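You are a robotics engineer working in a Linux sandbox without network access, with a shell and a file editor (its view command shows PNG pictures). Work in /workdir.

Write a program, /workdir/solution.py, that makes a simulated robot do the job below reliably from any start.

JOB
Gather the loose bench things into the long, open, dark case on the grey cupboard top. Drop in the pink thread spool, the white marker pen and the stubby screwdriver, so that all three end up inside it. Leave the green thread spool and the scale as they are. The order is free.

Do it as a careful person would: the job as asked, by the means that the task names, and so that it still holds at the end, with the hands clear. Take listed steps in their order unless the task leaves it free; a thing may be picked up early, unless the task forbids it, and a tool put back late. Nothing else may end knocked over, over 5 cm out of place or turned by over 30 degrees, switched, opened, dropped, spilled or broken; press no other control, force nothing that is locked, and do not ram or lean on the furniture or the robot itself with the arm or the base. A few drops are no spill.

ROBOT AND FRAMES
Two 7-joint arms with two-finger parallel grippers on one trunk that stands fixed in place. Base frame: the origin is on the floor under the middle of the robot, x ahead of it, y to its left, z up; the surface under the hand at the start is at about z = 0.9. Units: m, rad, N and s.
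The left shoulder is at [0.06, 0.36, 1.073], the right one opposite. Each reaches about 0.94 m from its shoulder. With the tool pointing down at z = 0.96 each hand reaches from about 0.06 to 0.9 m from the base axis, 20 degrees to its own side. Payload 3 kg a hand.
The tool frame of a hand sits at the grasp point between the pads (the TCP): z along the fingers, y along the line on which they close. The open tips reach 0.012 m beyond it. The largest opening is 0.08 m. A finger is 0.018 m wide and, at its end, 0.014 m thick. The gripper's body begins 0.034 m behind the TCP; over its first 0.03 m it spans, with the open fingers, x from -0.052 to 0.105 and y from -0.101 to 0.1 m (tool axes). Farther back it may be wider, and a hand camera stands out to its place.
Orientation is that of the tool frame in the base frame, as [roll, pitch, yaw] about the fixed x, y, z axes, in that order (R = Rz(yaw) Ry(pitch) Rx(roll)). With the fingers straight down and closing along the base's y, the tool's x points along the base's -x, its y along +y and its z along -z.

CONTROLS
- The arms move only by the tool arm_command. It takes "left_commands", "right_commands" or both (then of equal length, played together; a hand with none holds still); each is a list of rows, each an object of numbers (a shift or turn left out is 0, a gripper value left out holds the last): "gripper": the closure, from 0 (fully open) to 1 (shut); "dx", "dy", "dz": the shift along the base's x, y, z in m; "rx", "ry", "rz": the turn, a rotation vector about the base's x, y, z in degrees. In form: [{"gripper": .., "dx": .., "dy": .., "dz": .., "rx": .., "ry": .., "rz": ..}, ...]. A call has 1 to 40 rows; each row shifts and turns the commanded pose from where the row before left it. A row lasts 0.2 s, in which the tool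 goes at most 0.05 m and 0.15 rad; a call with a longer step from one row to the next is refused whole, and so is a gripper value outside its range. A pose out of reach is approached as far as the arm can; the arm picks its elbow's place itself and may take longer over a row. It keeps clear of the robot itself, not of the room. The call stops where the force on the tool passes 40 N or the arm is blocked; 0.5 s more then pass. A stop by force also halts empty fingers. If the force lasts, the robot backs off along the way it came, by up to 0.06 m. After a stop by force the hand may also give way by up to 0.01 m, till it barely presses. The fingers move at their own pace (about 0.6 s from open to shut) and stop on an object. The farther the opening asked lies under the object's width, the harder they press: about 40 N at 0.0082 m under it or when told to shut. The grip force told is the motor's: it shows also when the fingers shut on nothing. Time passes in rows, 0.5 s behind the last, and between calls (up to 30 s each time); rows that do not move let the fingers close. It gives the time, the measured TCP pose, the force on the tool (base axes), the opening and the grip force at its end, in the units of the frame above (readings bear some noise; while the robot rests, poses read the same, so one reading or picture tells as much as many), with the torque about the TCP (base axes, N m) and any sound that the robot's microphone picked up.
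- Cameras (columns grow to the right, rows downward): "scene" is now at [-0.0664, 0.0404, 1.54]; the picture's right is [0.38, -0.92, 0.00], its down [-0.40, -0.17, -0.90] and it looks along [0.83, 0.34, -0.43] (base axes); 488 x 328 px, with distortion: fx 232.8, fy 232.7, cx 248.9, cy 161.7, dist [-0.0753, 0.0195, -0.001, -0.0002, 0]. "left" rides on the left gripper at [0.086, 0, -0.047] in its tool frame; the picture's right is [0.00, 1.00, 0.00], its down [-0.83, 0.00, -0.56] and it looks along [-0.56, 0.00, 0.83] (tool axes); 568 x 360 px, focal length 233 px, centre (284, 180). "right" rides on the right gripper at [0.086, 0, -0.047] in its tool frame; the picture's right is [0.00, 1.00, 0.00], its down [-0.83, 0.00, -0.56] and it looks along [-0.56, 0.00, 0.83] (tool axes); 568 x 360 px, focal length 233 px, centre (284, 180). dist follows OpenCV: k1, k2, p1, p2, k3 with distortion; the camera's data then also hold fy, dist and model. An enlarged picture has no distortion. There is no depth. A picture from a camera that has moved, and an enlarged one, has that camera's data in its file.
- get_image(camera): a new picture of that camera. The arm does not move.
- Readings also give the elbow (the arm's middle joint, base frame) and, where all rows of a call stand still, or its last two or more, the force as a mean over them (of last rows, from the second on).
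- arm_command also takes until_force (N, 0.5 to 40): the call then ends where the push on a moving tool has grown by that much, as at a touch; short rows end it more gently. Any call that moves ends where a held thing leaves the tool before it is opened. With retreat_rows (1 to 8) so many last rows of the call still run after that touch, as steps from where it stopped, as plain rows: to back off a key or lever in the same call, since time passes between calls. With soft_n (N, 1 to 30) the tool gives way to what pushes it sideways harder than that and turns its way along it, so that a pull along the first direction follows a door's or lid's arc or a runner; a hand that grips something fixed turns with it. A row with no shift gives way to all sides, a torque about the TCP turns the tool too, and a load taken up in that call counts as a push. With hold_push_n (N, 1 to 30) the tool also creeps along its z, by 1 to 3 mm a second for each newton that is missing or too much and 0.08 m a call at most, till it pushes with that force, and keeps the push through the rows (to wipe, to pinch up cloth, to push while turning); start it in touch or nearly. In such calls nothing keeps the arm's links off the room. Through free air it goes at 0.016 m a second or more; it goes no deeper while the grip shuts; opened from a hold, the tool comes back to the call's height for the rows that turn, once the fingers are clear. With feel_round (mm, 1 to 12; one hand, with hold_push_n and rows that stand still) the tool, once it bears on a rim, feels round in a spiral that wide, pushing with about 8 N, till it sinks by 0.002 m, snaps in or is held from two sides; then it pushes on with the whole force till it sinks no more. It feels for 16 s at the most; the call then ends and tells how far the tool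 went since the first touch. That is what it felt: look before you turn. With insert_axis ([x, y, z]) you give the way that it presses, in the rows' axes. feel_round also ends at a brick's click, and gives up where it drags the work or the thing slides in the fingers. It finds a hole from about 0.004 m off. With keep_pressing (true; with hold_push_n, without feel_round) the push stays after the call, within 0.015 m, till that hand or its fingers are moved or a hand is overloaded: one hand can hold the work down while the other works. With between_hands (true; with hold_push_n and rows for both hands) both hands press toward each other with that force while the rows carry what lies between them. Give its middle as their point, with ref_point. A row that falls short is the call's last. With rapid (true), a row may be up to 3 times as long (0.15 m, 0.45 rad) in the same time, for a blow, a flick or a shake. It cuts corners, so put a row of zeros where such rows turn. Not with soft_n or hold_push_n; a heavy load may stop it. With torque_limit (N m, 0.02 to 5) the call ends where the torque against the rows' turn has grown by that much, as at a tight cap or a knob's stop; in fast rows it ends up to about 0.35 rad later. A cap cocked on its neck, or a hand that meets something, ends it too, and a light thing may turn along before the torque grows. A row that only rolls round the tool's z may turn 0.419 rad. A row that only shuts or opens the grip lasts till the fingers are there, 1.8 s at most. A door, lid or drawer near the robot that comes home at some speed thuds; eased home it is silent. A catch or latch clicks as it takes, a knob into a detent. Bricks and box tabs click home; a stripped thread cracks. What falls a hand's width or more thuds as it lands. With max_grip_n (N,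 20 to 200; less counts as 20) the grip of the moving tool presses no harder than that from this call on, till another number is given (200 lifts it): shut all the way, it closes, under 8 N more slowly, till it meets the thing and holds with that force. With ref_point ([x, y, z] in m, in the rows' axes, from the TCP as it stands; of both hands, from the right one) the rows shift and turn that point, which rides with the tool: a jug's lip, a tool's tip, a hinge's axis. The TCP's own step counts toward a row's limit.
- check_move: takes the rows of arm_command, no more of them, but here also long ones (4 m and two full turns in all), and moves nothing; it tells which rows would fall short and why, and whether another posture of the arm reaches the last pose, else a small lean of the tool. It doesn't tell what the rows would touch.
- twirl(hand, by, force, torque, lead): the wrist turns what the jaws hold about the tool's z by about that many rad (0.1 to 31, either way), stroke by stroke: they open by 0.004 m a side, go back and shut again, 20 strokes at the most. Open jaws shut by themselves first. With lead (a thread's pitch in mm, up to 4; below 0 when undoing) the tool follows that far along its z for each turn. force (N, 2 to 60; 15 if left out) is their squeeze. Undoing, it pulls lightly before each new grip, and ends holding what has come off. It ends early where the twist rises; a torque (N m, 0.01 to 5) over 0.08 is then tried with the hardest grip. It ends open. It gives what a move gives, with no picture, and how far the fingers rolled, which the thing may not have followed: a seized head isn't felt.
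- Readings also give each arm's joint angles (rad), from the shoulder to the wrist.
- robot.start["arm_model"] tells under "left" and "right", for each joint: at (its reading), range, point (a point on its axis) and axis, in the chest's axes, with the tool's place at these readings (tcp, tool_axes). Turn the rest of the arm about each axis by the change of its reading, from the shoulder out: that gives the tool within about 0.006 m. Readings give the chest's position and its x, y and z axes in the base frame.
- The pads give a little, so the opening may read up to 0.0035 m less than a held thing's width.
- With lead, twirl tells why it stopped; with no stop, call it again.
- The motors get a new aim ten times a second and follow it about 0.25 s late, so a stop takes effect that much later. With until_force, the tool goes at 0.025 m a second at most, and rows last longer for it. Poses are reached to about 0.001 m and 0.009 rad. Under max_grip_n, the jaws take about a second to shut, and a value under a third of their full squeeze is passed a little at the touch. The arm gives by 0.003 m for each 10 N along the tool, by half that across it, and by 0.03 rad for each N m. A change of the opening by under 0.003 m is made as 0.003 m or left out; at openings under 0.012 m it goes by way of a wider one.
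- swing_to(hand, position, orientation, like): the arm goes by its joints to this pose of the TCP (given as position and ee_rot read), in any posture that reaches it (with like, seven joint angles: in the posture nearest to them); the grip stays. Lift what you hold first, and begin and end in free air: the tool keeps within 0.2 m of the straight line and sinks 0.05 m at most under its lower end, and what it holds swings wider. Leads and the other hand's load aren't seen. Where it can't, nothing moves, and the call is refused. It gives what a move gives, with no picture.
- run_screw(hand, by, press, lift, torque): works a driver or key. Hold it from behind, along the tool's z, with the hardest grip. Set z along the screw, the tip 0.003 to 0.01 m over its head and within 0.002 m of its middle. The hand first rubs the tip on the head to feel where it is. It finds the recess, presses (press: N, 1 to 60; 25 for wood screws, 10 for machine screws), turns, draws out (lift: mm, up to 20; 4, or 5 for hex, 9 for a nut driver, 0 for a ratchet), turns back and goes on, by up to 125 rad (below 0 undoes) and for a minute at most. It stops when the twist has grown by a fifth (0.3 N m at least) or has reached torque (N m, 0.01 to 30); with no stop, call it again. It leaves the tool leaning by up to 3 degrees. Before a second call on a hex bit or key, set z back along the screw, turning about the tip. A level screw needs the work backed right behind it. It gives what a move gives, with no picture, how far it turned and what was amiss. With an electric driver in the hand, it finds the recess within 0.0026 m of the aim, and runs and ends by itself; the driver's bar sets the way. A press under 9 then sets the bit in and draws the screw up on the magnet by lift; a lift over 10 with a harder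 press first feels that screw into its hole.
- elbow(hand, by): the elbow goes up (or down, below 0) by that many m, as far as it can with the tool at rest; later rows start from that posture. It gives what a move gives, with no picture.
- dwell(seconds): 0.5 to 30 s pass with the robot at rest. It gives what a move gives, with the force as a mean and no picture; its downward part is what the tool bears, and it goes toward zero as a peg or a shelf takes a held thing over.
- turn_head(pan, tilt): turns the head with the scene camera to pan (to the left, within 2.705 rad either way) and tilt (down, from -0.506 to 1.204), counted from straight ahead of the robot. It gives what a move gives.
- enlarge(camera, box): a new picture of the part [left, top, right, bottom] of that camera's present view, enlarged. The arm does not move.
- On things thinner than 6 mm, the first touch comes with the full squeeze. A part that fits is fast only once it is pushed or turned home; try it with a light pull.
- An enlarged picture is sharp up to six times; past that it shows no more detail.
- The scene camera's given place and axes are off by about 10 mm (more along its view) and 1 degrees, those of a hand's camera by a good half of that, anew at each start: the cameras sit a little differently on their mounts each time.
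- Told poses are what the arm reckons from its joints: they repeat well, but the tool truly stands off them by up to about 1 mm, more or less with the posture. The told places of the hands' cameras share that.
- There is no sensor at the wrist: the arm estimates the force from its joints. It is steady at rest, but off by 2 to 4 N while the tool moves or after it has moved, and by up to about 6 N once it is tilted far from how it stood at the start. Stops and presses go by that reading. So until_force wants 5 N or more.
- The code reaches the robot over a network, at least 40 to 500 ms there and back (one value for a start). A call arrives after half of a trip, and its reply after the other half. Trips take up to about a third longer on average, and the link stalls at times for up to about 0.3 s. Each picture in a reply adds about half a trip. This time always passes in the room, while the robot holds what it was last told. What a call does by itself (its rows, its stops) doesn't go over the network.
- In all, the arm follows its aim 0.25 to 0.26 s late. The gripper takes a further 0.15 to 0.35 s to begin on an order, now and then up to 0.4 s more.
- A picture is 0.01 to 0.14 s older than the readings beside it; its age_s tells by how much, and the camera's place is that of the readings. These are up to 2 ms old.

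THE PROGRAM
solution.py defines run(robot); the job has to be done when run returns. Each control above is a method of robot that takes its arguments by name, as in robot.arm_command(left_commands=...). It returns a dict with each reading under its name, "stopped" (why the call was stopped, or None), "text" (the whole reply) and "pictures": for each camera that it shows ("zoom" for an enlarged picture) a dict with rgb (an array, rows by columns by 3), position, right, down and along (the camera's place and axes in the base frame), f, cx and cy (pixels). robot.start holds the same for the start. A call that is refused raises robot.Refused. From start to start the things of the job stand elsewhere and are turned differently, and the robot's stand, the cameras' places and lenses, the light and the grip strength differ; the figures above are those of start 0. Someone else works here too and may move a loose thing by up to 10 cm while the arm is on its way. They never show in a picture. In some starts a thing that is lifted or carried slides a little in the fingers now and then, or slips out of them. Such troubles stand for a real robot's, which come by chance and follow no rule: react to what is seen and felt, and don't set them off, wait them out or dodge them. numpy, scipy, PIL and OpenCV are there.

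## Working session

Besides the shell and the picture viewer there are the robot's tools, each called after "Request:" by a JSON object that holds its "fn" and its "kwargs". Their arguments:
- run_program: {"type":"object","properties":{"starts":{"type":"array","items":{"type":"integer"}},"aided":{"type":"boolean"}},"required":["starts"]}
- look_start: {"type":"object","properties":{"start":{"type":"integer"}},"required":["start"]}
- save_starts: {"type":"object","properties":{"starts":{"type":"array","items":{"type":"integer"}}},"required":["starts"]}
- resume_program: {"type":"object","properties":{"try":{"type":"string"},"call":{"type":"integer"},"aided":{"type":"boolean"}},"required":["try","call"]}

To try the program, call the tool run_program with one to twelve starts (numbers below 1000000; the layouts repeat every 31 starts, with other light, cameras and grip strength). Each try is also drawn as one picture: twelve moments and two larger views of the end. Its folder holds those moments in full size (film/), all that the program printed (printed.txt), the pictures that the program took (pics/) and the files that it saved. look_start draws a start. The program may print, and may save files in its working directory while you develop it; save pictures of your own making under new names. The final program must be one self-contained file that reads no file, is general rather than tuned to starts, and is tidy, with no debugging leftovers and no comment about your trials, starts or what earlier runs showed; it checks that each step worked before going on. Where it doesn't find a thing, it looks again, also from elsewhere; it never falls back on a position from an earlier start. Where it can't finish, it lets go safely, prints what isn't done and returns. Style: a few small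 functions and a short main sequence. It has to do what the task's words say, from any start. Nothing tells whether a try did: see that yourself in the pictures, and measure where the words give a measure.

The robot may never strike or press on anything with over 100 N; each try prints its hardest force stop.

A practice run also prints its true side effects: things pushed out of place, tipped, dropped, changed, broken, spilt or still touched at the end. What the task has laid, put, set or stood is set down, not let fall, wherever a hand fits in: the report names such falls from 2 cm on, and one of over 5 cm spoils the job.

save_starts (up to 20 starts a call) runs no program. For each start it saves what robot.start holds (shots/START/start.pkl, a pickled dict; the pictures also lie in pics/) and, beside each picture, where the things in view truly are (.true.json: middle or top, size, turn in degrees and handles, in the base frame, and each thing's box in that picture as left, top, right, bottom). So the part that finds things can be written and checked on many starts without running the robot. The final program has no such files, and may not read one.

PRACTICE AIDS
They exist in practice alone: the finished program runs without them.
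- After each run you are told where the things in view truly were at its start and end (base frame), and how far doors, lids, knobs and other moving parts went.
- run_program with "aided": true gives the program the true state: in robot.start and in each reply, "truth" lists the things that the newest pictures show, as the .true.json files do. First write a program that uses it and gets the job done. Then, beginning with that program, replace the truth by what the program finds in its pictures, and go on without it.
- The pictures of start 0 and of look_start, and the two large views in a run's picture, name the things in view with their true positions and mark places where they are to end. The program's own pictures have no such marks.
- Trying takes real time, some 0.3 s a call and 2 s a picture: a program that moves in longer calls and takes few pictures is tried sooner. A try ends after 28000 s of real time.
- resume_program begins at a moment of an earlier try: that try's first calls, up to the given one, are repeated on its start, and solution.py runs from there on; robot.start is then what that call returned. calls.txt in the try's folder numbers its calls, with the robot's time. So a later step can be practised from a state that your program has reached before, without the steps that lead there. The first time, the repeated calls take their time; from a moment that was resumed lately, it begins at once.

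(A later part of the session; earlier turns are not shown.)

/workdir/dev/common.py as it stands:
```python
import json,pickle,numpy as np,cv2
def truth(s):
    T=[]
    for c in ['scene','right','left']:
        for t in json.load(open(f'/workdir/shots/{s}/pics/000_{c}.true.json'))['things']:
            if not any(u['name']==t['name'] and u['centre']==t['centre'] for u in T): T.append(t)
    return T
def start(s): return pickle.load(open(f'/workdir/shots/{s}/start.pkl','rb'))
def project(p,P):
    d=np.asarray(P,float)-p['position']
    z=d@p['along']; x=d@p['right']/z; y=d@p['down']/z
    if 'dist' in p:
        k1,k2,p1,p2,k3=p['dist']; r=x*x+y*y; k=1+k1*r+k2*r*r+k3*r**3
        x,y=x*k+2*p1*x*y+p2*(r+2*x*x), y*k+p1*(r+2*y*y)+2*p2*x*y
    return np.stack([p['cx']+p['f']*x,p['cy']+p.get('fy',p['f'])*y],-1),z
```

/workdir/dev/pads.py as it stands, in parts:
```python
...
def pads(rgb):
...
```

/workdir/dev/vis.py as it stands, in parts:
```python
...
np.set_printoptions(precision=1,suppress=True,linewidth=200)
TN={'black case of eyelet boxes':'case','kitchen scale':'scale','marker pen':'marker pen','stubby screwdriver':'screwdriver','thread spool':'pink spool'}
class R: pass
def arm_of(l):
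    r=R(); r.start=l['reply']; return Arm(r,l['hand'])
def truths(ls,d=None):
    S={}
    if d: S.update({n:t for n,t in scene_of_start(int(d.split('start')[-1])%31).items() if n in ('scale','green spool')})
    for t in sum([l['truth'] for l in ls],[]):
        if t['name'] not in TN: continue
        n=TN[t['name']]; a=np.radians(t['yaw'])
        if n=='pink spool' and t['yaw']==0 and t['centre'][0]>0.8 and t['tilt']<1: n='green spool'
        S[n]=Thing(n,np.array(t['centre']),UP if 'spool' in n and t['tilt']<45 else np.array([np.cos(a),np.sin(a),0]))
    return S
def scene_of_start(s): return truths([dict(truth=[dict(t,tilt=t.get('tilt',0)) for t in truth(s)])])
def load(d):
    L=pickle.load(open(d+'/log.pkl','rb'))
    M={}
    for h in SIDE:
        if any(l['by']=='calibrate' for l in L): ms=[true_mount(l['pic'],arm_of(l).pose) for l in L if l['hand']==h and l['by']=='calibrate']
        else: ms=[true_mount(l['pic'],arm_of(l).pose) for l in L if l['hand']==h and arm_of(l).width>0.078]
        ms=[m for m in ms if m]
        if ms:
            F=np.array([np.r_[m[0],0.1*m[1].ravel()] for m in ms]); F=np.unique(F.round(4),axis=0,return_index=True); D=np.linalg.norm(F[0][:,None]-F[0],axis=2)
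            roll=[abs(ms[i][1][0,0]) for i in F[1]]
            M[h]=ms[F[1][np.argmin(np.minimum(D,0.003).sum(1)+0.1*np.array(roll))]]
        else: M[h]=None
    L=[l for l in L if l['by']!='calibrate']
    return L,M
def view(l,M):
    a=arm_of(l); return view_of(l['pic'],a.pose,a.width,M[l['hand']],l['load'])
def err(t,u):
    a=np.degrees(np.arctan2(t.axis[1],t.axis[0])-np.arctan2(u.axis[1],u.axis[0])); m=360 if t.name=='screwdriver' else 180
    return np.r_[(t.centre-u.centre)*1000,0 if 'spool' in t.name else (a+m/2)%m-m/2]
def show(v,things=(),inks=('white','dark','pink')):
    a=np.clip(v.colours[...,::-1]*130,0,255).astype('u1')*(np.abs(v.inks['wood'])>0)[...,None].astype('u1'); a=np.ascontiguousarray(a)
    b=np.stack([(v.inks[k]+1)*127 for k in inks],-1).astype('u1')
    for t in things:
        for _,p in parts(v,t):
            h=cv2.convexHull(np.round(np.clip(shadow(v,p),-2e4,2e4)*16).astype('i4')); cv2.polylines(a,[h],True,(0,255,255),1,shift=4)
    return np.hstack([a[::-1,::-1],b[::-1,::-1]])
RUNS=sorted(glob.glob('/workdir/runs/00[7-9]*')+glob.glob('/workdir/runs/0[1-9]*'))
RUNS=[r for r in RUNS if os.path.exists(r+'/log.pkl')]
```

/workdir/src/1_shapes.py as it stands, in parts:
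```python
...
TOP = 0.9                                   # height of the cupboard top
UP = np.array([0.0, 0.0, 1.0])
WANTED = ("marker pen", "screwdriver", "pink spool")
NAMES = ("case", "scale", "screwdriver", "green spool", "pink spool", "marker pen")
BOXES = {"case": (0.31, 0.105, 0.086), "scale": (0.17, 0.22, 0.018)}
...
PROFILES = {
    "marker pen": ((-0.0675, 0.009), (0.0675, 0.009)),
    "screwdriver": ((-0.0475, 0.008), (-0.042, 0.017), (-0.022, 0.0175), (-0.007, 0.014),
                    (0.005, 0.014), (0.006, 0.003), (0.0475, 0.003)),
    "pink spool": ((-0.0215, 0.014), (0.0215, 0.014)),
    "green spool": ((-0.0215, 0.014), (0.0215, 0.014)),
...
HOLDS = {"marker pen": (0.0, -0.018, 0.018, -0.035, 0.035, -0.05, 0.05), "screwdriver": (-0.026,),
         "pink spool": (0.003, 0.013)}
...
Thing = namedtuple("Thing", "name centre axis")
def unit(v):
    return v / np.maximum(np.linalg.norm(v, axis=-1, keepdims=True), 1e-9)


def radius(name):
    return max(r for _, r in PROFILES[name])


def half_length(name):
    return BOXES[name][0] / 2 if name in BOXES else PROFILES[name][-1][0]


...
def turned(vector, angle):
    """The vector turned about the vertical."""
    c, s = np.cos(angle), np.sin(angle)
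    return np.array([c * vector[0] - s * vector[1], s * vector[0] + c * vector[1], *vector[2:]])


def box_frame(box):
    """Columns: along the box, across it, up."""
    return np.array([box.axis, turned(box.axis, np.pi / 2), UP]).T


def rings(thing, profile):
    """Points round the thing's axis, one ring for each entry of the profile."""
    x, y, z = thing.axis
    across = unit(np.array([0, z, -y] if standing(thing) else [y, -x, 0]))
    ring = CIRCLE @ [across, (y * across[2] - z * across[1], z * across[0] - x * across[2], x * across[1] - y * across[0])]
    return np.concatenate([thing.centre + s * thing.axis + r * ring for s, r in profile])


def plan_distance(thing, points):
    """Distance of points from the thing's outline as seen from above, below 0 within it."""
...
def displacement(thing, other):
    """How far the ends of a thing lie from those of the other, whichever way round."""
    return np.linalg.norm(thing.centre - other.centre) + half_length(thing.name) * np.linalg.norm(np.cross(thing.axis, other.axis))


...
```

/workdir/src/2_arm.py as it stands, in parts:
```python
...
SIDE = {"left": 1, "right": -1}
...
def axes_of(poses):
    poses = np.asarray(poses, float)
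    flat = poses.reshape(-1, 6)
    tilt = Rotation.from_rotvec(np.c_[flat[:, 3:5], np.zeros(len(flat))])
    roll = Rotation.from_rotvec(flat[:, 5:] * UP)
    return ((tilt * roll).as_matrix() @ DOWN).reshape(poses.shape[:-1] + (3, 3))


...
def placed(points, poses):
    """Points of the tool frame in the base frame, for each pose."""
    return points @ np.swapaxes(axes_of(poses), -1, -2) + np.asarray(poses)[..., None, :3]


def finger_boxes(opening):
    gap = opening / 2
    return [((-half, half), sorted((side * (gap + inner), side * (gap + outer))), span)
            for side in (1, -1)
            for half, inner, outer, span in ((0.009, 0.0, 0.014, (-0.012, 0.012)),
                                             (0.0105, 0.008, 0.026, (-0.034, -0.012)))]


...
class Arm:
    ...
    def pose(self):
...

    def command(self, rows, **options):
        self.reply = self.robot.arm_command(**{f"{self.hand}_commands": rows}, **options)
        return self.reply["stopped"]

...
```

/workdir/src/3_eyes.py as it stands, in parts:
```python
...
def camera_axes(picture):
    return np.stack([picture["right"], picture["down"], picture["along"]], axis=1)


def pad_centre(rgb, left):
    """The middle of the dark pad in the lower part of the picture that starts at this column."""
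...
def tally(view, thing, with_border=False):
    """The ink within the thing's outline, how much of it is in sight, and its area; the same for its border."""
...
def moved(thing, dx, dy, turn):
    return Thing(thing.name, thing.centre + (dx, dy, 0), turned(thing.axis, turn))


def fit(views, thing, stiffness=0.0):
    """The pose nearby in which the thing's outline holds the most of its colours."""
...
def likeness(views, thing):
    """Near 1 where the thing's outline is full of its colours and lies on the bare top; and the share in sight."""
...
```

View /workdir/dev/a.png

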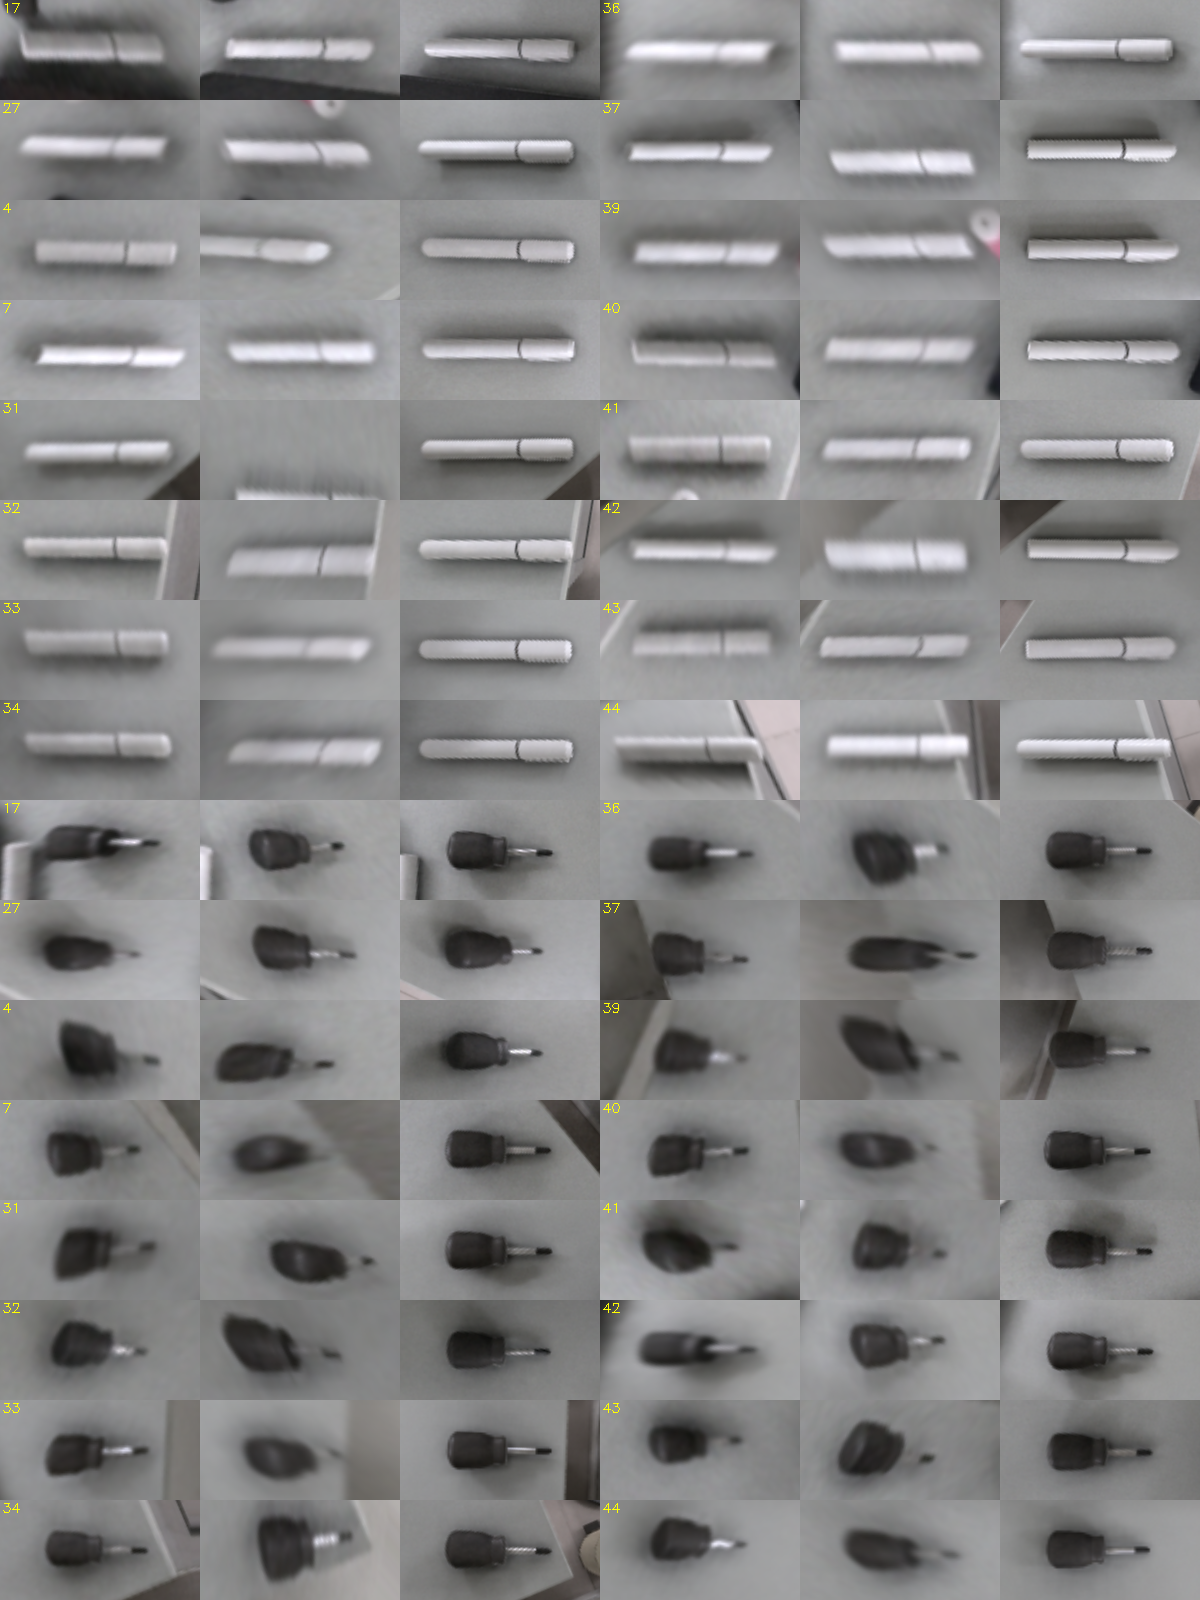

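```bash
cd /workdir/dev; cat > t_cal.py <<'E'
from vis import *
from scipy.optimize import least_squares
np.set_printoptions(precision=2)
OUT={}
for d in RUNS[int(sys.argv[1])::2]:
    L,M=load(d)
    for h in SIDE:
        obs=[]; pads=[]
        for i,l in enumerate(L):
            if l['hand']!=h or not (i<2 or l['by']=='approach' or l['by']=='survey'): continue
            a=arm_of(l); v=view(l,M); T=truths([l],d); A=axes_of(a.pose); p=l['pic']
            nominal=(A.T@(np.array(p['position'])-a.pose[:3]),A.T@camera_axes(p)); m=M[h] or nominal
            pc=np.array([pad_centre(p['rgb'],c) for c in (70,338)])
            if np.isfinite(pc).all() and a.width>.078: pads.append(pc)
            for n,t in T.items():
                if n in WANTED and plan_distance(T.get('case',t),t.centre)<0 and 'case' in T: continue
                c=[fit([v],moved(t,*(k*unit(t.centre-v.eye)[:2]),0)) for k in ((0,.025,-.025) if i<2 else (0,))]
                u=max(c,key=lambda u:tally(v,u)[0,0]); s,sh=likeness([v],u)
                if s>0.2 and sh>0.6:
                    for P,Q in [(u.centre,t.centre)]:
                        loc=((P-a.pose[:3])@A-m[0])@m[1]; obs.append(np.r_[loc[:2]/loc[2],(Q-a.pose[:3])@A])
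        obs=np.array(obs)
        def res(x):
            ax=nominal[1]@Rotation.from_rotvec(np.radians(x[3:])).as_matrix(); loc=(obs[:,2:]-nominal[0]-x[:3]/1000)@ax
            r=(loc[:,:2]/loc[:,2:]-obs[:,:2])/(1/233+0.001/loc[:,2:])
            return np.r_[r.ravel(),x[:3]/20,x[3:]/2]
        o=least_squares(res,np.zeros(6),loss='soft_l1'); x=o.x
        pm=np.r_[(m[0]-nominal[0])*1000,np.degrees(Rotation.from_matrix(nominal[1].T@m[1]).as_rotvec())]
        print(d.split('start')[-1],h,len(obs),'true',x,'pads',pm,'rms %.2f'%np.sqrt((o.fun**2).mean()),len(pads))
        OUT[d,h]=(x,pm,np.median(pads,0) if pads else None,len(obs),nominal)
pickle.dump(OUT,open(f'cal{sys.argv[1]}.pkl','wb'))
E
(python3 t_cal.py 0 > /tmp/p1.txt 2>&1 & python3 t_cal.py 1 > /tmp/p2.txt 2>&1; wait); cat /tmp/p1.txt /tmp/p2.txt
```

```text
17 left 25 true [-0.58  6.44  1.31 -0.34  0.09 -0.17] pads [ 0.18  4.92  5.21 -0.12  0.01 -0.08] rms 0.99 4
17 right 23 true [  7.71   1.58 -11.82   0.36  -0.24   0.05] pads [10.33 -0.13 -6.62 -0.04 -0.03 -0.05] rms 0.44 4
4 left 38 true [ 3.74  4.11 -5.99  0.33  0.65 -0.86] pads [ 3.33  4.92  1.7   0.12 -0.04 -0.22] rms 0.80 7
4 right 30 true [-1.6   6.49 -4.88  0.37  0.12  0.25] pads [-1.32 10.05 -3.75  0.15  0.05  4.58] rms 0.55 6
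31 left 41 true [-2.38  0.09 -3.43  0.12 -0.8  -0.37] pads [-2.11 -2.98 -3.52  0.11 -0.17 -0.41] rms 0.66 6
31 right 22 true [ -2.3   -0.28 -19.25   1.29  -0.59   0.04] pads [  3.75   1.6  -19.06   0.15  -0.03   2.18] rms 0.60 5
33 left 25 true [-5.64 -0.48  1.93  0.38  0.08  0.17] pads [-5.66 -2.02  2.88  0.05 -0.03  0.12] rms 0.68 4
33 right 16 true [-1.53  0.99 -8.12  0.68  0.24 -0.66] pads [ 0.5   0.74 -5.12  0.02 -0.02 -0.57] rms 0.49 4
36 left 37 true [ 5.89  2.95  4.25 -0.2  -1.03 -0.53] pads [ 6.71 -1.65  4.06 -0.19 -0.03 -0.61] rms 2.21 5
36 right 27 true [ 0.59 -4.87 -3.14  0.91 -0.12  1.13] pads [ 3.89 -5.12  2.57 -0.21  0.17  0.53] rms 0.57 5
39 left 16 true [ 17.51  -2.54 -18.67  -1.     1.15   1.14] pads [-1.95 -0.82  3.41  0.01  0.14  0.1 ] rms 9.87 4
39 right 32 true [ 3.49 -0.65  2.31 -0.11 -0.21 -0.44] pads [-2.85 -2.18  9.75 -0.1  -0.1  -0.2 ] rms 15.45 4
41 left 41 true [ 0.31  9.12  7.18  0.09 -0.21 -0.34] pads [ 0.97  6.95  7.74  0.11 -0.01 -0.24] rms 3.75 6
41 right 37 true [-9.47  4.08 -5.14  0.68  0.03  0.75] pads [-7.24  3.31  0.47 -0.05  0.14  0.38] rms 1.11 5
43 left 24 true [ 4.2   2.    1.   -0.85 -1.06 -0.43] pads [ 2.13 -2.53  0.4  -0.01  0.02 -0.32] rms 0.60 4
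43 right 17 true [-6.19 -4.52 -3.89  0.   -0.28  0.34] pads [-4.1  -5.87 -1.86  0.    0.08 -0.21] rms 0.34 4
27 left 41 true [ 7.23  8.23 -9.2   0.66  0.35 -0.68] pads [ 8.31  9.5  -5.07  0.16 -0.02 -0.18] rms 1.11 10
27 right 36 true [ 1.1   0.09 -3.47  0.67  0.49  0.68] pads [ 4.82  1.02 -1.4   0.14 -0.06  0.74] rms 0.52 5
7 left 12 true [-4.09 -8.96  1.43  0.01  1.11  1.02] pads [-6.74 -2.88  9.87  0.01 -0.02  0.74] rms 0.63 5
7 right 26 true [ 2.1  -2.64  1.66 -0.27  0.32  0.21] pads [ 1.33 -1.58  0.46  0.15 -0.01  0.15] rms 0.47 4
32 left 48 true [ 7.15  1.47 -6.54  0.43 -0.18 -0.24] pads [ 8.15 -1.17 -3.99 -0.15  0.22 -0.17] rms 0.71 11
32 right 28 true [-4.47 -5.41  2.69  0.64 -0.1   0.66] pads [ 0.  0.  0.  0. -0. -0.] rms 0.30 0
34 left 32 true [-3.03  2.54  3.87  0.73  0.16  0.56] pads [-0.18  2.1   2.84  0.23  0.01  0.49] rms 0.86 5
34 right 19 true [-0.2   7.28 -5.15  0.75 -0.39  0.53] pads [4.76 6.14 0.54 0.16 0.1  0.06] rms 0.31 5
37 left 31 true [ 2.27  3.14  3.14 -0.67 -0.79  0.43] pads [-0.19  0.86  2.46 -0.01 -0.26  0.02] rms 0.67 5
37 right 21 true [-10.06   5.12   1.13  -0.47   0.25   0.2 ] pads [-5.83  5.28 -1.22 -0.    0.    0.16] rms 0.55 5
40 left 35 true [-3.09  5.89  7.12  0.56 -0.33 -0.32] pads [ 0.01  4.25  7.15 -0.01 -0.09 -0.34] rms 1.07 7
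40 right 24 true [-7.38  2.21  1.35  0.48 -0.06  0.49] pads [-3.26 -0.26  3.58  0.1   0.07  0.3 ] rms 0.42 4
42 left 28 true [ 2.32  6.33 -0.6   0.59 -0.21 -0.18] pads [3.34 4.8  1.51 0.22 0.01 0.15] rms 1.12 4
42 right 21 true [ 5.78 -5.02 -7.93 -0.17  0.02 -0.37] pads [ 7.87 -5.73 -5.96  0.1   0.19 -0.12] rms 0.55 4
44 left 31 true [ 0.02  2.04  2.01  0.9  -0.6  -0.16] pads [ 2.02 -2.24  2.68 -0.    0.09 -0.18] rms 0.64 5
44 right 20 true [-9.66  7.4  -6.23  0.78  0.28  0.75] pads [-4.77  6.07 -0.71  0.08  0.18  0.52] rms 0.40 4
```

```bash
cd /workdir; cat > src/3_eyes.py <<'E'
# ---------------------------------------------------------------- seeing

# A picture is laid out flat on the top, cell by cell.  Each of its inks tells from 0 to 1 how
# much a cell has of one look (dark, white, ...), and is NaN where the cell is hidden.
View = namedtuple("View", "eye colours inks")
Match = namedtuple("Match", "strength likeness share")
CELL = 0.002
CORNER = np.array([0.40, -0.62])
GROUND = np.dstack([*(CELL * np.mgrid[:400, :540] + CORNER[:, None, None]), np.full((400, 540), TOP)])
WORKTOP = (np.abs(GROUND[..., 0] - 0.8) < 0.32) & (np.abs(GROUND[..., 1] + 0.02) < 0.42)
PAD_MIDDLE, PAD_SPAN = np.array([0.0, 0.0438, 0.0906]), 0.092     # the open fingers' dark pads, in camera axes
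THREAD, FLANGE = ((-0.0165, 0.0127), (0.0165, 0.0127)), ((0.0175, 0.014), (0.0215, 0.014))
# For each thing: the ink that gives it away, the ink to fit it to, and its parts with their share of that.
LOOKS = {"case": ("dark", "dark", ()), "scale": ("dark", "dark", ()),
         "screwdriver": ("dark", "dark", ((0.05, ((0.006, 0.003), (0.034, 0.003))), (1.5, ((0.034, 0.003), (0.0475, 0.0025))),
                                          (1, PROFILES["screwdriver"][:5]))),
         "marker pen": ("white", "white", ((1, ((-0.0675, 0.008), (0.0675, 0.008))),)),
         "pink spool": ("pink", "pink or white", ((1, THREAD), (0.6, FLANGE))),
         "green spool": ("green", "green or wood", ((1, THREAD), (1, FLANGE)))}


def pad_centre(rgb, left):
    """The middle of the dark pad in the lower part of the picture that starts at this column."""
    window = cv2.GaussianBlur(rgb[230:, left:left + 160].astype("f4"), (0, 0), 0.8)
    light = window.mean(2)
    tint = window / np.median(rgb[270:350, 230:338], axis=(0, 1))
    level, _ = cv2.threshold(np.minimum(light, np.median(light)).astype("u1"), 0, 255, cv2.THRESH_OTSU)
    dark = (light < level) & (np.abs(tint[..., 2] - tint[..., 0]) < 0.45 * tint.mean(2) + 0.03)
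    _, _, stats, centres = cv2.connectedComponentsWithStats(cv2.morphologyEx(dark.astype("u1"), cv2.MORPH_OPEN, np.ones((7, 7))))
    sized = np.nonzero((stats[:, 4] > 1400) & (stats[:, 4] < 4200))[0]
    return centres[sized[0]] + (left + 0.5, 230.5) if len(sized) == 1 else np.full(2, np.nan)


def mount_error(picture):
    """How the camera is shifted and turned on its mount, from where it sees the open fingers; None if unclear."""
    rays = np.array([(pad_centre(picture["rgb"], left) - (picture["cx"], picture["cy"])) / picture["f"] for left in (70, 338)])
    span = rays[1] - rays[0]
    roll = -np.arctan2(span[1], span[0])
    shift = PAD_MIDDLE - turned(np.r_[rays.mean(0), 1], roll) * PAD_SPAN / np.linalg.norm(span)
    return (shift, roll) if np.linalg.norm(shift) < 0.03 and abs(roll) < 0.035 else None


def paint(canvas, points, value):
    """Fill the hull of the points, given as column and row."""
    hull = cv2.convexHull(np.round(np.clip(points, -2e4, 2e4) * 16).astype("i4"))
    cv2.fillConvexPoly(canvas, hull, value, shift=4)


def flatten(picture, eye, axes, screens):
    """The picture's colours on the top's cells, relative to the top's grey; NaN where screened or out of view."""
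    def pixels(points):
        local = (points - eye) @ axes
        return picture["f"] * local[..., :2] / np.maximum(local[..., 2:], 0.004) + (picture["cx"] - 0.5, picture["cy"] - 0.5)

    screened = np.zeros(picture["rgb"].shape[:2], "u1")
    for points in screens:
        paint(screened, pixels(points), 1)
    rgb = cv2.GaussianBlur(picture["rgb"].astype("f4"), (0, 0), 0.7)
    rgb[cv2.dilate(screened, np.ones((19, 19))) > 0] = np.nan
    colours = cv2.remap(rgb, pixels(GROUND).astype("f4"), None, cv2.INTER_LINEAR, borderValue=(np.nan,) * 3)
    colours[((GROUND - eye) @ axes[:, 2] < 0.01) | (np.linalg.norm(GROUND - eye, axis=2) > 5 * (eye[2] - TOP))] = np.nan
    sample = np.vstack([colours[WORKTOP & np.isfinite(colours[..., 0])], np.median(picture["rgb"], axis=(0, 1))])
    return colours / np.median(sample[sample.mean(1) >= 0.55 * np.percentile(sample.mean(1), 85)], axis=0)


def ramp(values, low, high):
    return np.clip((values - low) / (high - low), 0, 1).astype("f4")


def inks_of(colours):
    light = colours.mean(2)
    around = cv2.medianBlur(np.clip(80 * np.where(light > 0.55, light, 1), 0, 255).astype("u1"), 41) / 80
    red, green, blue = np.moveaxis(colours / (light[..., None] + 0.1), 2, 0)
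    pink = ramp(np.minimum(red - green, 2 * (blue - green) + 0.2), 0.08, 0.4)
    return {"dark": ramp(light / np.clip(around, 0.8, 1.2), 0.7, 0.3),
            "white": ramp(light / around, 0.85, 1.3) * (1 - pink),
            "pink": pink, "pink or white": np.maximum(pink, 0.6 * ramp(light / around, 1.0, 1.3)),
            "green": ramp(green - np.maximum(red, blue), 0.05, 0.25), "green or wood": ramp(green - blue, 0.05, 0.3)}


def view_of(picture, mount, screens):
    shift, roll = mount or (np.zeros(3), 0.0)
    axes = np.stack([picture["right"], picture["down"], picture["along"]], axis=1)
    eye = picture["position"] + axes @ shift
    colours = flatten(picture, eye, axes @ Rotation.from_rotvec(roll * UP).as_matrix(), screens)
    return View(eye, colours, inks_of(colours))


def look(arm, *load):
    """A view from the hand's camera, without the fingers and their load."""
    screens = [np.array(list(product(*box))) for box in finger_boxes(arm.width)] + list(load)
    return view_of(arm.picture(), arm.mount, [placed(points, arm.pose) for points in screens])


def shadow(view, points):
    """The cells (column, row) in front of which the view shows these points."""
    stretch = (view.eye[2] - TOP) / np.maximum(view.eye[2] - points[..., 2:], 0.004)
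    return ((view.eye[:2] + (points[..., :2] - view.eye[:2]) * stretch - CORNER) / CELL)[..., ::-1]


def corners(box, low=-0.5):
    return box.centre + (np.array(list(product((-0.5, 0.5), (-0.5, 0.5), (low, 0.5)))) * BOXES[box.name]) @ box_frame(box).T


def outlines(view, thing):
    """The thing's convex parts, each as its ink and its cells; the later ones hide the earlier."""
    if thing.name in BOXES:
        return [(1, shadow(view, corners(thing)))]
    if "spool" in thing.name and (view.eye - thing.centre) @ thing.axis < 0:
        thing = thing._replace(axis=-thing.axis)
    return [(value, shadow(view, rings(thing, profile))) for value, profile in LOOKS[thing.name][2]]


def match(view, thing):
    """Draw the thing and compare: how strongly and how purely the view shows it, and the share in sight."""
    parts, size = outlines(view, thing), GROUND.shape[1::-1]
    cells = np.vstack([points for _, points in parts])
    low, high = np.clip(cells.min(0) - 9, 0, np.subtract(size, 1)).astype(int), np.clip(cells.max(0) + 10, 1, size).astype(int)
    ink = view.inks[LOOKS[thing.name][1]][low[1]:high[1], low[0]:high[0]]
    drawing = np.zeros(ink.shape, "f4")
    for value, points in parts:
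        paint(drawing, points - low, value)
    near = (cv2.dilate(drawing, np.ones((15, 15))) > 0) & np.isfinite(ink)
    if near.sum() < 30:
        return Match(0.0, 0.0, 0.0)
    drawn = cv2.GaussianBlur(drawing, (0, 0), 0.5 + 1.5 * np.linalg.norm(view.eye - thing.centre))[near]
    share = drawn.sum() / (drawing.sum() + 1)
    drawn, ink = drawn - drawn.mean(), ink[near] - ink[near].mean()
    strength = drawn @ ink / np.sqrt(drawn @ drawn + 1)
    return Match(strength, strength / np.sqrt(ink @ ink + 0.008 * ink.size), share)


def fit(views, thing, stiffness=0.0):
    """The pose nearby that the views show most strongly; stiffness holds it back where they show little."""
    half = half_length(thing.name)

    def moved(move):
        return Thing(thing.name, thing.centre + (*move[:2], 0), turned(thing.axis, move[2] / half))

    return moved(minimize(lambda move: stiffness * move @ move - sum(match(view, moved(move)).strength for view in views),
                          np.zeros(3), method="Nelder-Mead",
                          options={"initial_simplex": (0.003 + 0.08 * half) * np.eye(4, 3, -1), "xatol": 4e-4, "fatol": np.inf}).x)


def postures(name, place):
    """The ways in which a thing may rest at this place, each in all its directions."""
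    axes = [turned([1.0, 0, 0], np.pi * turn / 12) for turn in range(12)]
    if name in BOXES:
        return [[Thing(name, np.r_[place, TOP + BOXES[name][2] / 2], axis) for axis in axes]]
    middle = np.r_[place, TOP + radius(name)]
    if name == "screwdriver":
        return [[Thing(name, middle - HOLDS[name][0] * axis, axis) for axis in unit(sign * np.array(axes) - dip * UP)]
                for sign in (1, -1) for dip in (0, 0.22)]
    lying = [[Thing(name, middle, axis) for axis in axes]]
    return lying + [[Thing(name, np.r_[place, TOP + half_length(name)], UP)]] if "spool" in name else lying


def hints(view, name, area):
    """The places within the area where a spot of the thing's width and ink stands out most."""
    height, width = (BOXES[name][2] / 2, 0.12) if name in BOXES else (radius(name), 2 * radius(name))
    ink = cv2.remap(view.inks[LOOKS[name][0]], shadow(view, GROUND + height * UP).astype("f4"), None, cv2.INTER_NEAREST)
    ink = np.nan_to_num(ink, nan=0.3 * (LOOKS[name][0] == "white"))
    spots = (cv2.GaussianBlur(ink, (0, 0), 0.35 * width / CELL) - cv2.blur(ink, (int(3 * width / CELL),) * 2)) * area
    places = []
    while len(places) < (3 if name in BOXES else 8) and spots.max() > 0.04:
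        row, column = np.unravel_index(spots.argmax(), spots.shape)
        places.append(GROUND[row, column, :2])
        cv2.circle(spots, (int(column), int(row)), int((half_length(name) + 0.01) / CELL), 0, -1)
    return places


def candidates(view, name, area):
    """The few poses within the area in which the view looks most like the thing, each with its likeness."""
    def likeness(thing):
        return match(view, thing).likeness

    guesses = [[max(things, key=likeness) for things in postures(name, place)] for place in hints(view, name, area)]
    guesses.sort(key=lambda things: -max(map(likeness, things)))
    return [(likeness(thing), thing) for things in guesses[:3] for thing in (fit([view], guess) for guess in things)]


def search(views, name, area):
    """The pose of the thing on which the views agree best, or None."""
    found = [candidates(view, name, area) for view in views]

    def support(own, thing):
        scores = [max([0] + [score for score, other in them if np.linalg.norm(other.centre - thing.centre) < 0.06]) for them in found]
        weights = [match(view, thing).share for view in views]
        return np.dot(scores, weights) / (sum(weights) + 0.1) - 0.1 * (max(scores) - own)

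    ranked = sorted(((support(*each), each[1]) for them in found for each in them), key=lambda each: -each[0])
    search.last=ranked #DEV
    return fit(views, ranked[0][1]) if ranked and ranked[0][0] > 0.55 else None


def without(view, thing):
    """The view with what the thing covers hidden; light things still show before the case's lower half."""
    inks = {}
    for name, ink in view.inks.items():
        cover = np.zeros(ink.shape, "u1")
        for _, points in [(1, shadow(view, corners(thing, 0)))] if thing.name == "case" and name != "dark" else outlines(view, thing):
            paint(cover, points, 1)
        inks[name] = np.where(cv2.dilate(cover, np.ones((7, 7))), np.nan, ink)
    return view._replace(inks=inks)


def find_things(views):
    """The things that the views show on the top, outside the case."""
    scene, area = {}, WORKTOP
    for name in NAMES:
        thing = search(views, name, area)
        find_things.info[name]=search.last #DEV
        if thing:
            scene[name] = thing
            views = [without(view, fit([view], thing, 2e3)) for view in views]
            area = area & (plan_distance(thing, GROUND) > 0)
    return scene
find_things.info={} #DEV


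def refresh(view, scene, name):
    """Correct the scene from a close view; False if the named thing is not seen about where it was."""
    seen = set()
    for known in [scene[other] for other in NAMES if other in scene]:
        if known.name == name != "case":
            thing = search([view], name, plan_distance(known, GROUND) < 0.025)
            refresh.info[name]=search.last #DEV
        else:
            thing = fit([view], known, 5e3)
            refresh.info[known.name]=match(view,thing) #DEV
            if match(view, thing).likeness < 0.7 or displacement(thing, known) > 0.04:
                thing = None
        if thing:
            scene[known.name] = thing
            seen.add(known.name)
        view = without(view, scene[known.name])
    return name in seen
refresh.info={} #DEV


E
python3 - <<'E'
p='src/2_arm.py'; s=open(p).read()
s=s.replace('''    def command(self''','''    def picture(self):
        return self.robot.get_image(camera=self.hand)["pictures"][self.hand]

    def command(self''')
open(p,'w').write(s)
p='dev/vis.py'; s=open(p).read()
a=s.index('def load(d)'); b=s.index('def err(')
s=s[:a]+'''def load(d):
    L=pickle.load(open(d+'/log.pkl','rb')); M={}
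    for h in SIDE:
        if any(l['by']=='calibrate' for l in L): ms=[mount_error(l['pic']) for l in L if l['hand']==h and l['by']=='calibrate']
        else:
            ps=[l['pic'] for l in L if l['hand']==h and arm_of(l).width>0.078 and arm_of(l).pose[2]<1.3]+[l['pic'] for l in L[:2] if l['hand']==h]
            ps.append(dict(json.load(open(f'{d}/pics/000_{h}.json')),rgb=cv2.imread(f'{d}/pics/000_{h}.png')[...,::-1])); ps[-1].update({k:ps[0][k] for k in ('f','cx','cy')})
            ms=[mount_error(p) for p in ps]
        ms=[m for m in ms if m]
        if ms:
            F=np.array([np.r_[m[0],0.1*m[1]] for m in ms]); D=np.linalg.norm(F[:,None]-F,axis=2)
            M[h]=ms[np.argmin(np.minimum(D,0.002).sum(1)+np.abs(F[:,3]))]
        else: M[h]=None
    return [l for l in L if l['by']!='calibrate'],M
def view(l,M):
    a=arm_of(l); a.mount=M[l['hand']]; a.picture=lambda:l['pic']; ld=l['load']
    return look(a,*([] if ld is None else ld if isinstance(ld,tuple) else [ld]))
def rivals(r):
    if not r: return []
    return [round(float(r[0][0]),2)]+[round(float(s),2) for s,t in r if np.linalg.norm(t.centre-r[0][1].centre)>0.07][:1]
'''+s[b:]
a=s.index('def show('); b=s.index('RUNS=')
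s=s[:a]+'''def show(v,things=(),inks=('white','dark','pink')):
    a=np.ascontiguousarray(np.clip(np.nan_to_num(v.colours[...,::-1])*130,0,255).astype('u1'))
    b=np.stack([np.nan_to_num(v.inks[k],nan=.5)*255 for k in inks],-1).astype('u1')
    for t in things:
        for _,p in outlines(v,t):
            h=cv2.convexHull(np.round(np.clip(p,-2e4,2e4)*16).astype('i4')); cv2.polylines(a,[h],True,(0,255,255),1,shift=4)
    return np.hstack([a[::-1,::-1],b[::-1,::-1]])
'''+s[b:]
open(p,'w').write(s)
E
cat > dev/t_survey.py <<'E'
from vis import *
V=[];SC={n:[] for n in NAMES};ER={n:[] for n in NAMES};OUT={}
for d in RUNS[int(sys.argv[1])::2]:
    L,M=load(d); t0=time.time(); vs=[view(l,M) for l in L[:2]]; S=find_things(vs); T=truths(L[:2],d); bad=0; OUT[d]=S
    if None in M.values(): print(d,M)
    for n in NAMES:
        e=err(S[n],T[n]) if n in S and n in T else None; r=rivals(find_things.info[n]); SC[n].append((r+[0,0])[:2])
        if e is not None: ER[n].append(e)
        if n not in S or r[0]<0.65 or e is not None and (np.abs(e[:3]).max()>15 or abs(e[3])>15): print(d[-11:],n,e if n in S else 'MISSING',r); bad=1
    if bad: V.append(np.hstack([show(v,S.values()) for v in vs]))
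print('%.1fs'%(time.time()-t0))
for n in NAMES: print(n,'best min %.2f med %.2f rival max %.2f'%(np.min(SC[n],0)[0],np.median(SC[n],0)[0],np.max(SC[n],0)[1]),np.median(ER[n],0),np.abs(ER[n]).max(0))
if V: cv2.imwrite(f'/workdir/dev/s{sys.argv[1]}.png',np.vstack(V[:4]))
E
cat > dev/both.sh <<'E'
cd /workdir/dev; s=$1; shift; (python3 $s 0 "$@" > /tmp/p1.txt 2>&1 & python3 $s 1 "$@" > /tmp/p2.txt 2>&1; wait); cat /tmp/p1.txt /tmp/p2.txt
E
sh dev/both.sh t_survey.py
```

```text
/workdir/runs/007_start4 {'left': (array([ 0., -0., -0.]), np.float64(-0.003750332789220791)), 'right': None}
/007_start4 marker pen MISSING [0.48, 0.41]
/workdir/runs/008_start31 {'left': (array([-0.,  0., -0.]), np.float64(-0.006793422287605575)), 'right': None}
008_start31 case MISSING [0.43, 0.23]
008_start33 case MISSING [0.45, 0.35]
008_start33 marker pen MISSING [0.36, 0.34]
008_start39 case MISSING [0.42, 0.36]
008_start39 screwdriver [ -7.   37.6  -4.1 167.7] [0.8, 0.48]
008_start39 green spool MISSING [0.45]
008_start43 case MISSING [0.42, 0.2]
008_start43 screwdriver [ -41.    -9.9   -4.1 -163.6] [0.82, 0.27]
2.7s
case best min 0.42 med 0.65 rival max 0.36 [-1.8  0.1  0.  -0.3] [5.5 7.8 0.  0.9]
scale best min 0.66 med 0.75 rival max 0.34 [ 3.  3.  0. -2.] [8.3 7.2 0.  3. ]
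screwdriver best min 0.79 med 0.82 rival max 0.55 [-1.6 -0.5 -4.1 -4.5] [ 41.   37.6   4.1 167.7]
green spool best min 0.45 med 0.89 rival max 0.00 [ 9.4  1.2 -7.   0. ] [9.4 1.2 7.  0. ]
pink spool best min 0.83 med 0.84 rival max 0.00 [ 0.  -2.2  0.5  0. ] [8.4 9.7 0.5 0. ]
marker pen best min 0.36 med 0.78 rival max 0.59 [ 1.  -1.   0.   0.4] [5.  4.  0.  0.8]
/workdir/runs/008_start32 {'left': (array([-0., -0., -0.]), np.float64(-0.0052166116302128085)), 'right': None}
008_start37 screwdriver [ 11.   35.3  -4.1 175.3] [0.78, 0.4]
008_start40 marker pen MISSING [0.45, 0.33]
008_start44 case MISSING [0.46, 0.35]
008_start44 screwdriver [  8.6  40.8  -4.1 165.7] [0.82, 0.31]
008_start44 marker pen MISSING [0.42, 0.27]
2.9s
case best min 0.46 med 0.88 rival max 0.84 [-1.3 -1.7  0.   0. ] [6.3 8.1 0.  2.2]
scale best min 0.75 med 0.76 rival max 0.32 [ 1.9 -1.4  0.  -1.8] [9.5 5.9 0.  2.8]
screwdriver best min 0.78 med 0.82 rival max 0.72 [ 1.4  0.8 -4.1 -1.2] [ 11.   40.8   4.1 175.3]
green spool best min 0.78 med 0.89 rival max 0.00 [ 7.3 -3.5 -7.   0. ] [11.4 11.3  7.   0. ]
pink spool best min 0.80 med 0.84 rival max 0.00 [-2.7 -1.2  0.5  0. ] [4.7 6.9 7.  0. ]
marker pen best min 0.42 med 0.83 rival max 0.57 [-2.5 -3.   0.  -0.8] [5.5 6.8 0.  1.5]
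```

```bash
cd /workdir/dev; cat > dbg.py <<'E'
from vis import *
np.set_printoptions(precision=3)
for key,n in [('start31','case'),('start33','case'),('start33','marker pen'),('start40','marker pen'),('start44','marker pen'),('start39','screwdriver'),('start43','screwdriver'),('start44','screwdriver')]:
    d=[r for r in RUNS if r.endswith(key)][0]; L,M=load(d); vs=[view(l,M) for l in L[:2]]; T=truths(L[:2],d); t=T[n]
    print(key,n,t.centre)
    for v in vs:
        for m in ('case','scale'):
            if n!='case': v=without(v,fit([v],T[m]))
        u=fit([v],t); print('  at truth',np.array(match(v,u)),err(u,t), 'hints',[np.round(np.linalg.norm(h-t.centre[:2]),2) .item() for h in hints(v,n,WORKTOP)])
        print('    ',[(round(float(s),2),err(c,t).round().tolist()) for s,c in candidates(v,n,WORKTOP) if np.linalg.norm(c.centre-t.centre)<0.15])
E
python3 dbg.py
```

```text
start31 case [0.942 0.127 0.943]
  at truth [61.239  0.907  1.   ] [0.45  5.269 0.    1.   ] hints [0.38, 0.12, 0.09]
     [(0.91, [-0.0, 5.0, 0.0, 1.0]), (0.91, [1.0, 5.0, 0.0, 1.0])]
  at truth [58.774  0.833  1.   ] [-3.256 -2.357  0.    -0.39 ] hints [0.43, 0.11, 0.09]
     [(0.48, [137.0, -31.0, 0.0, 90.0]), (0.45, [38.0, 111.0, 0.0, 76.0])]
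start33 case [0.915 0.119 0.943]
  at truth [63.446  0.94   1.   ] [ 6.943 -4.426  0.     0.174] hints [0.45, 0.08, 0.14]
     [(0.94, [7.0, -5.0, 0.0, 0.0]), (0.93, [7.0, -5.0, 0.0, 0.0])]
  at truth [58.946  0.889  0.975] [7.898 0.14  0.    0.47 ] hints [0.49, 0.11, 0.11]
     [(0.51, [25.0, 123.0, 0.0, 80.0])]
start33 marker pen [0.697 0.073 0.909]Traceback (most recent call last):
  File "/workdir/dev/dbg.py", line 8, in <module>
    if n!='case': v=without(v,fit([v],T[m]))
                                      ~^^^
KeyError: 'scale'
```

```bash
cd /workdir/dev; python3 - <<'E'
p='../src/3_eyes.py'; s=open(p).read()
a=s.index('    spots = (cv2.Gauss'); b=s.index('def candidates')
s=s[:a]+'''    spots = (cv2.GaussianBlur(ink, (0, 0), 0.3 * width / CELL) - cv2.blur(ink, (int(4 * width / CELL),) * 2)) * area
    places = []
    while len(places) < (3 if name in BOXES else 8) and spots.max() > 0.04:
        peak = np.unravel_index(spots.argmax(), spots.shape)
        _, labels = cv2.connectedComponents((spots > 0.6 * spots[peak]).astype("u1"))
        blob = labels == labels[peak]
        blob[blob] = np.linalg.norm(GROUND[blob] - GROUND[peak], axis=1) < 2 * half_length(name)
        places.append(GROUND[blob].mean(0)[:2])
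        spots[cv2.dilate(blob.astype("u1"), np.ones((int(width / CELL),) * 2)) > 0] = 0
    return places


'''+s[b:]
open(p,'w').write(s)
E
sed -i "s/            if n!='case': v=without(v,fit(\[v\],T\[m\]))/            if n!='case' and m in T: v=without(v,fit([v],T[m]))/; s/('start31','case'),('start33','case'),//" dbg.py; python3 dbg.py
```

```text
start33 marker pen [0.697 0.073 0.909]
  at truth [11.085  0.763  0.999] [ 7.925 -8.959  0.     0.647] hints [0.47, 0.31, 0.04, 0.24, 0.04, 0.33, 0.19, 0.24]
     [(0.76, [8.0, -9.0, 0.0, 1.0])]
  at truth [15.755  0.901  0.999] [ 8.235  0.207  0.    -0.268] hints [0.25, 0.01, 0.16, 0.17, 0.51, 0.19, 0.17, 0.38]
     [(0.91, [7.0, -0.0, 0.0, -0.0])]
start40 marker pen [0.644 0.042 0.909]
  at truth [10.154  0.703  0.999] [ 6.944 -8.176  0.    -0.128] hints [0.06, 0.42, 0.28, 0.23, 0.02, 0.09, 0.19, 0.31]
     [(0.71, [7.0, -9.0, 0.0, -0.0])]
  at truth [18.656  0.939  0.999] [ 1.776  0.282  0.    -0.354] hints [0.01, 0.18, 0.17, 0.26, 0.2, 0.48, 0.09, 0.44]
     [(0.94, [2.0, 0.0, 0.0, -0.0])]
start44 marker pen [ 0.528 -0.096  0.909]
  at truth [6.451 0.524 0.999] [ 14.777 -19.67    0.     -1.538] hints [0.25, 0.39, 0.59, 0.03, 0.55, 0.04, 0.32, 0.16]
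     [(0.56, [-44.0, 113.0, 0.0, -74.0])]
  at truth [17.417  0.882  0.999] [-1.051 -3.563  0.    -0.059] hints [0.24, 0.01, 0.07, 0.06, 0.16, 0.32, 0.49, 0.52]
     [(0.88, [-2.0, -4.0, 0.0, 0.0])]
start39 screwdriver [0.766 0.27  0.916]
  at truth [12.296  0.807  0.999] [-0.091 -2.532  0.     3.008] hints [0.02, 0.17, 0.27, 0.16, 0.23, 0.32, 0.29, 0.11]
     [(0.79, [-16.0, 36.0, 1.0, -176.0]), (0.81, [-11.0, 37.0, -4.0, 173.0]), (0.81, [-9.0, -7.0, 1.0, -17.0]), (0.82, [4.0, -2.0, -4.0, 12.0]), (0.42, [-102.0, 87.0, -4.0, 74.0])]
  at truth [14.107  0.837  0.999] [ 3.728  0.833  0.    -0.397] hints [0.02, 0.52]
     [(0.83, [-7.0, 37.0, 1.0, 171.0]), (0.86, [-0.0, 40.0, -4.0, 155.0]), (0.85, [1.0, -3.0, 1.0, -6.0]), (0.84, [6.0, 1.0, -4.0, 9.0])]
start43 screwdriver [0.631 0.218 0.916]
  at truth [15.001  0.875  0.998] [-3.67   9.153  0.     0.91 ] hints [0.02, 0.54, 0.41, 0.53, 0.42, 0.41, 0.16, 0.2]
     [(0.86, [-5.0, 18.0, 1.0, 20.0]), (0.89, [-2.0, 8.0, -4.0, -3.0]), (0.88, [-41.0, -5.0, 1.0, -165.0]), (0.88, [-41.0, -6.0, -4.0, -164.0])]
  at truth [16.068  0.853  0.999] [-8.09  -4.845  0.    -4.801] hints [0.03, 0.44, 0.56, 0.45, 0.56, 0.44, 0.42, 0.49]
     [(0.84, [-48.0, -5.0, 1.0, 149.0]), (0.84, [-47.0, -4.0, -4.0, 154.0]), (0.83, [-47.0, -12.0, 1.0, 175.0]), (0.83, [-49.0, -9.0, -4.0, 166.0])]
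start44 screwdriver [0.635 0.126 0.916]
  at truth [13.06   0.842  0.999] [ 6.691  0.142  0.    -4.106] hints [0.03, 0.47, 0.46, 0.24, 0.23, 0.27, 0.48, 0.28]
     [(0.81, [6.0, 43.0, 1.0, -173.0]), (0.82, [8.0, 41.0, -4.0, -179.0]), (0.83, [9.0, 1.0, 1.0, 3.0]), (0.85, [9.0, 1.0, -4.0, 2.0])]
  at truth [13.003  0.837  0.999] [ 0.138 -4.751  0.    -0.205] hints [0.02, 0.44]
     [(0.83, [4.0, 38.0, 1.0, 169.0]), (0.87, [5.0, 38.0, -4.0, 168.0]), (0.84, [-1.0, -5.0, 1.0, -0.0]), (0.82, [1.0, -4.0, -4.0, 3.0])]
```

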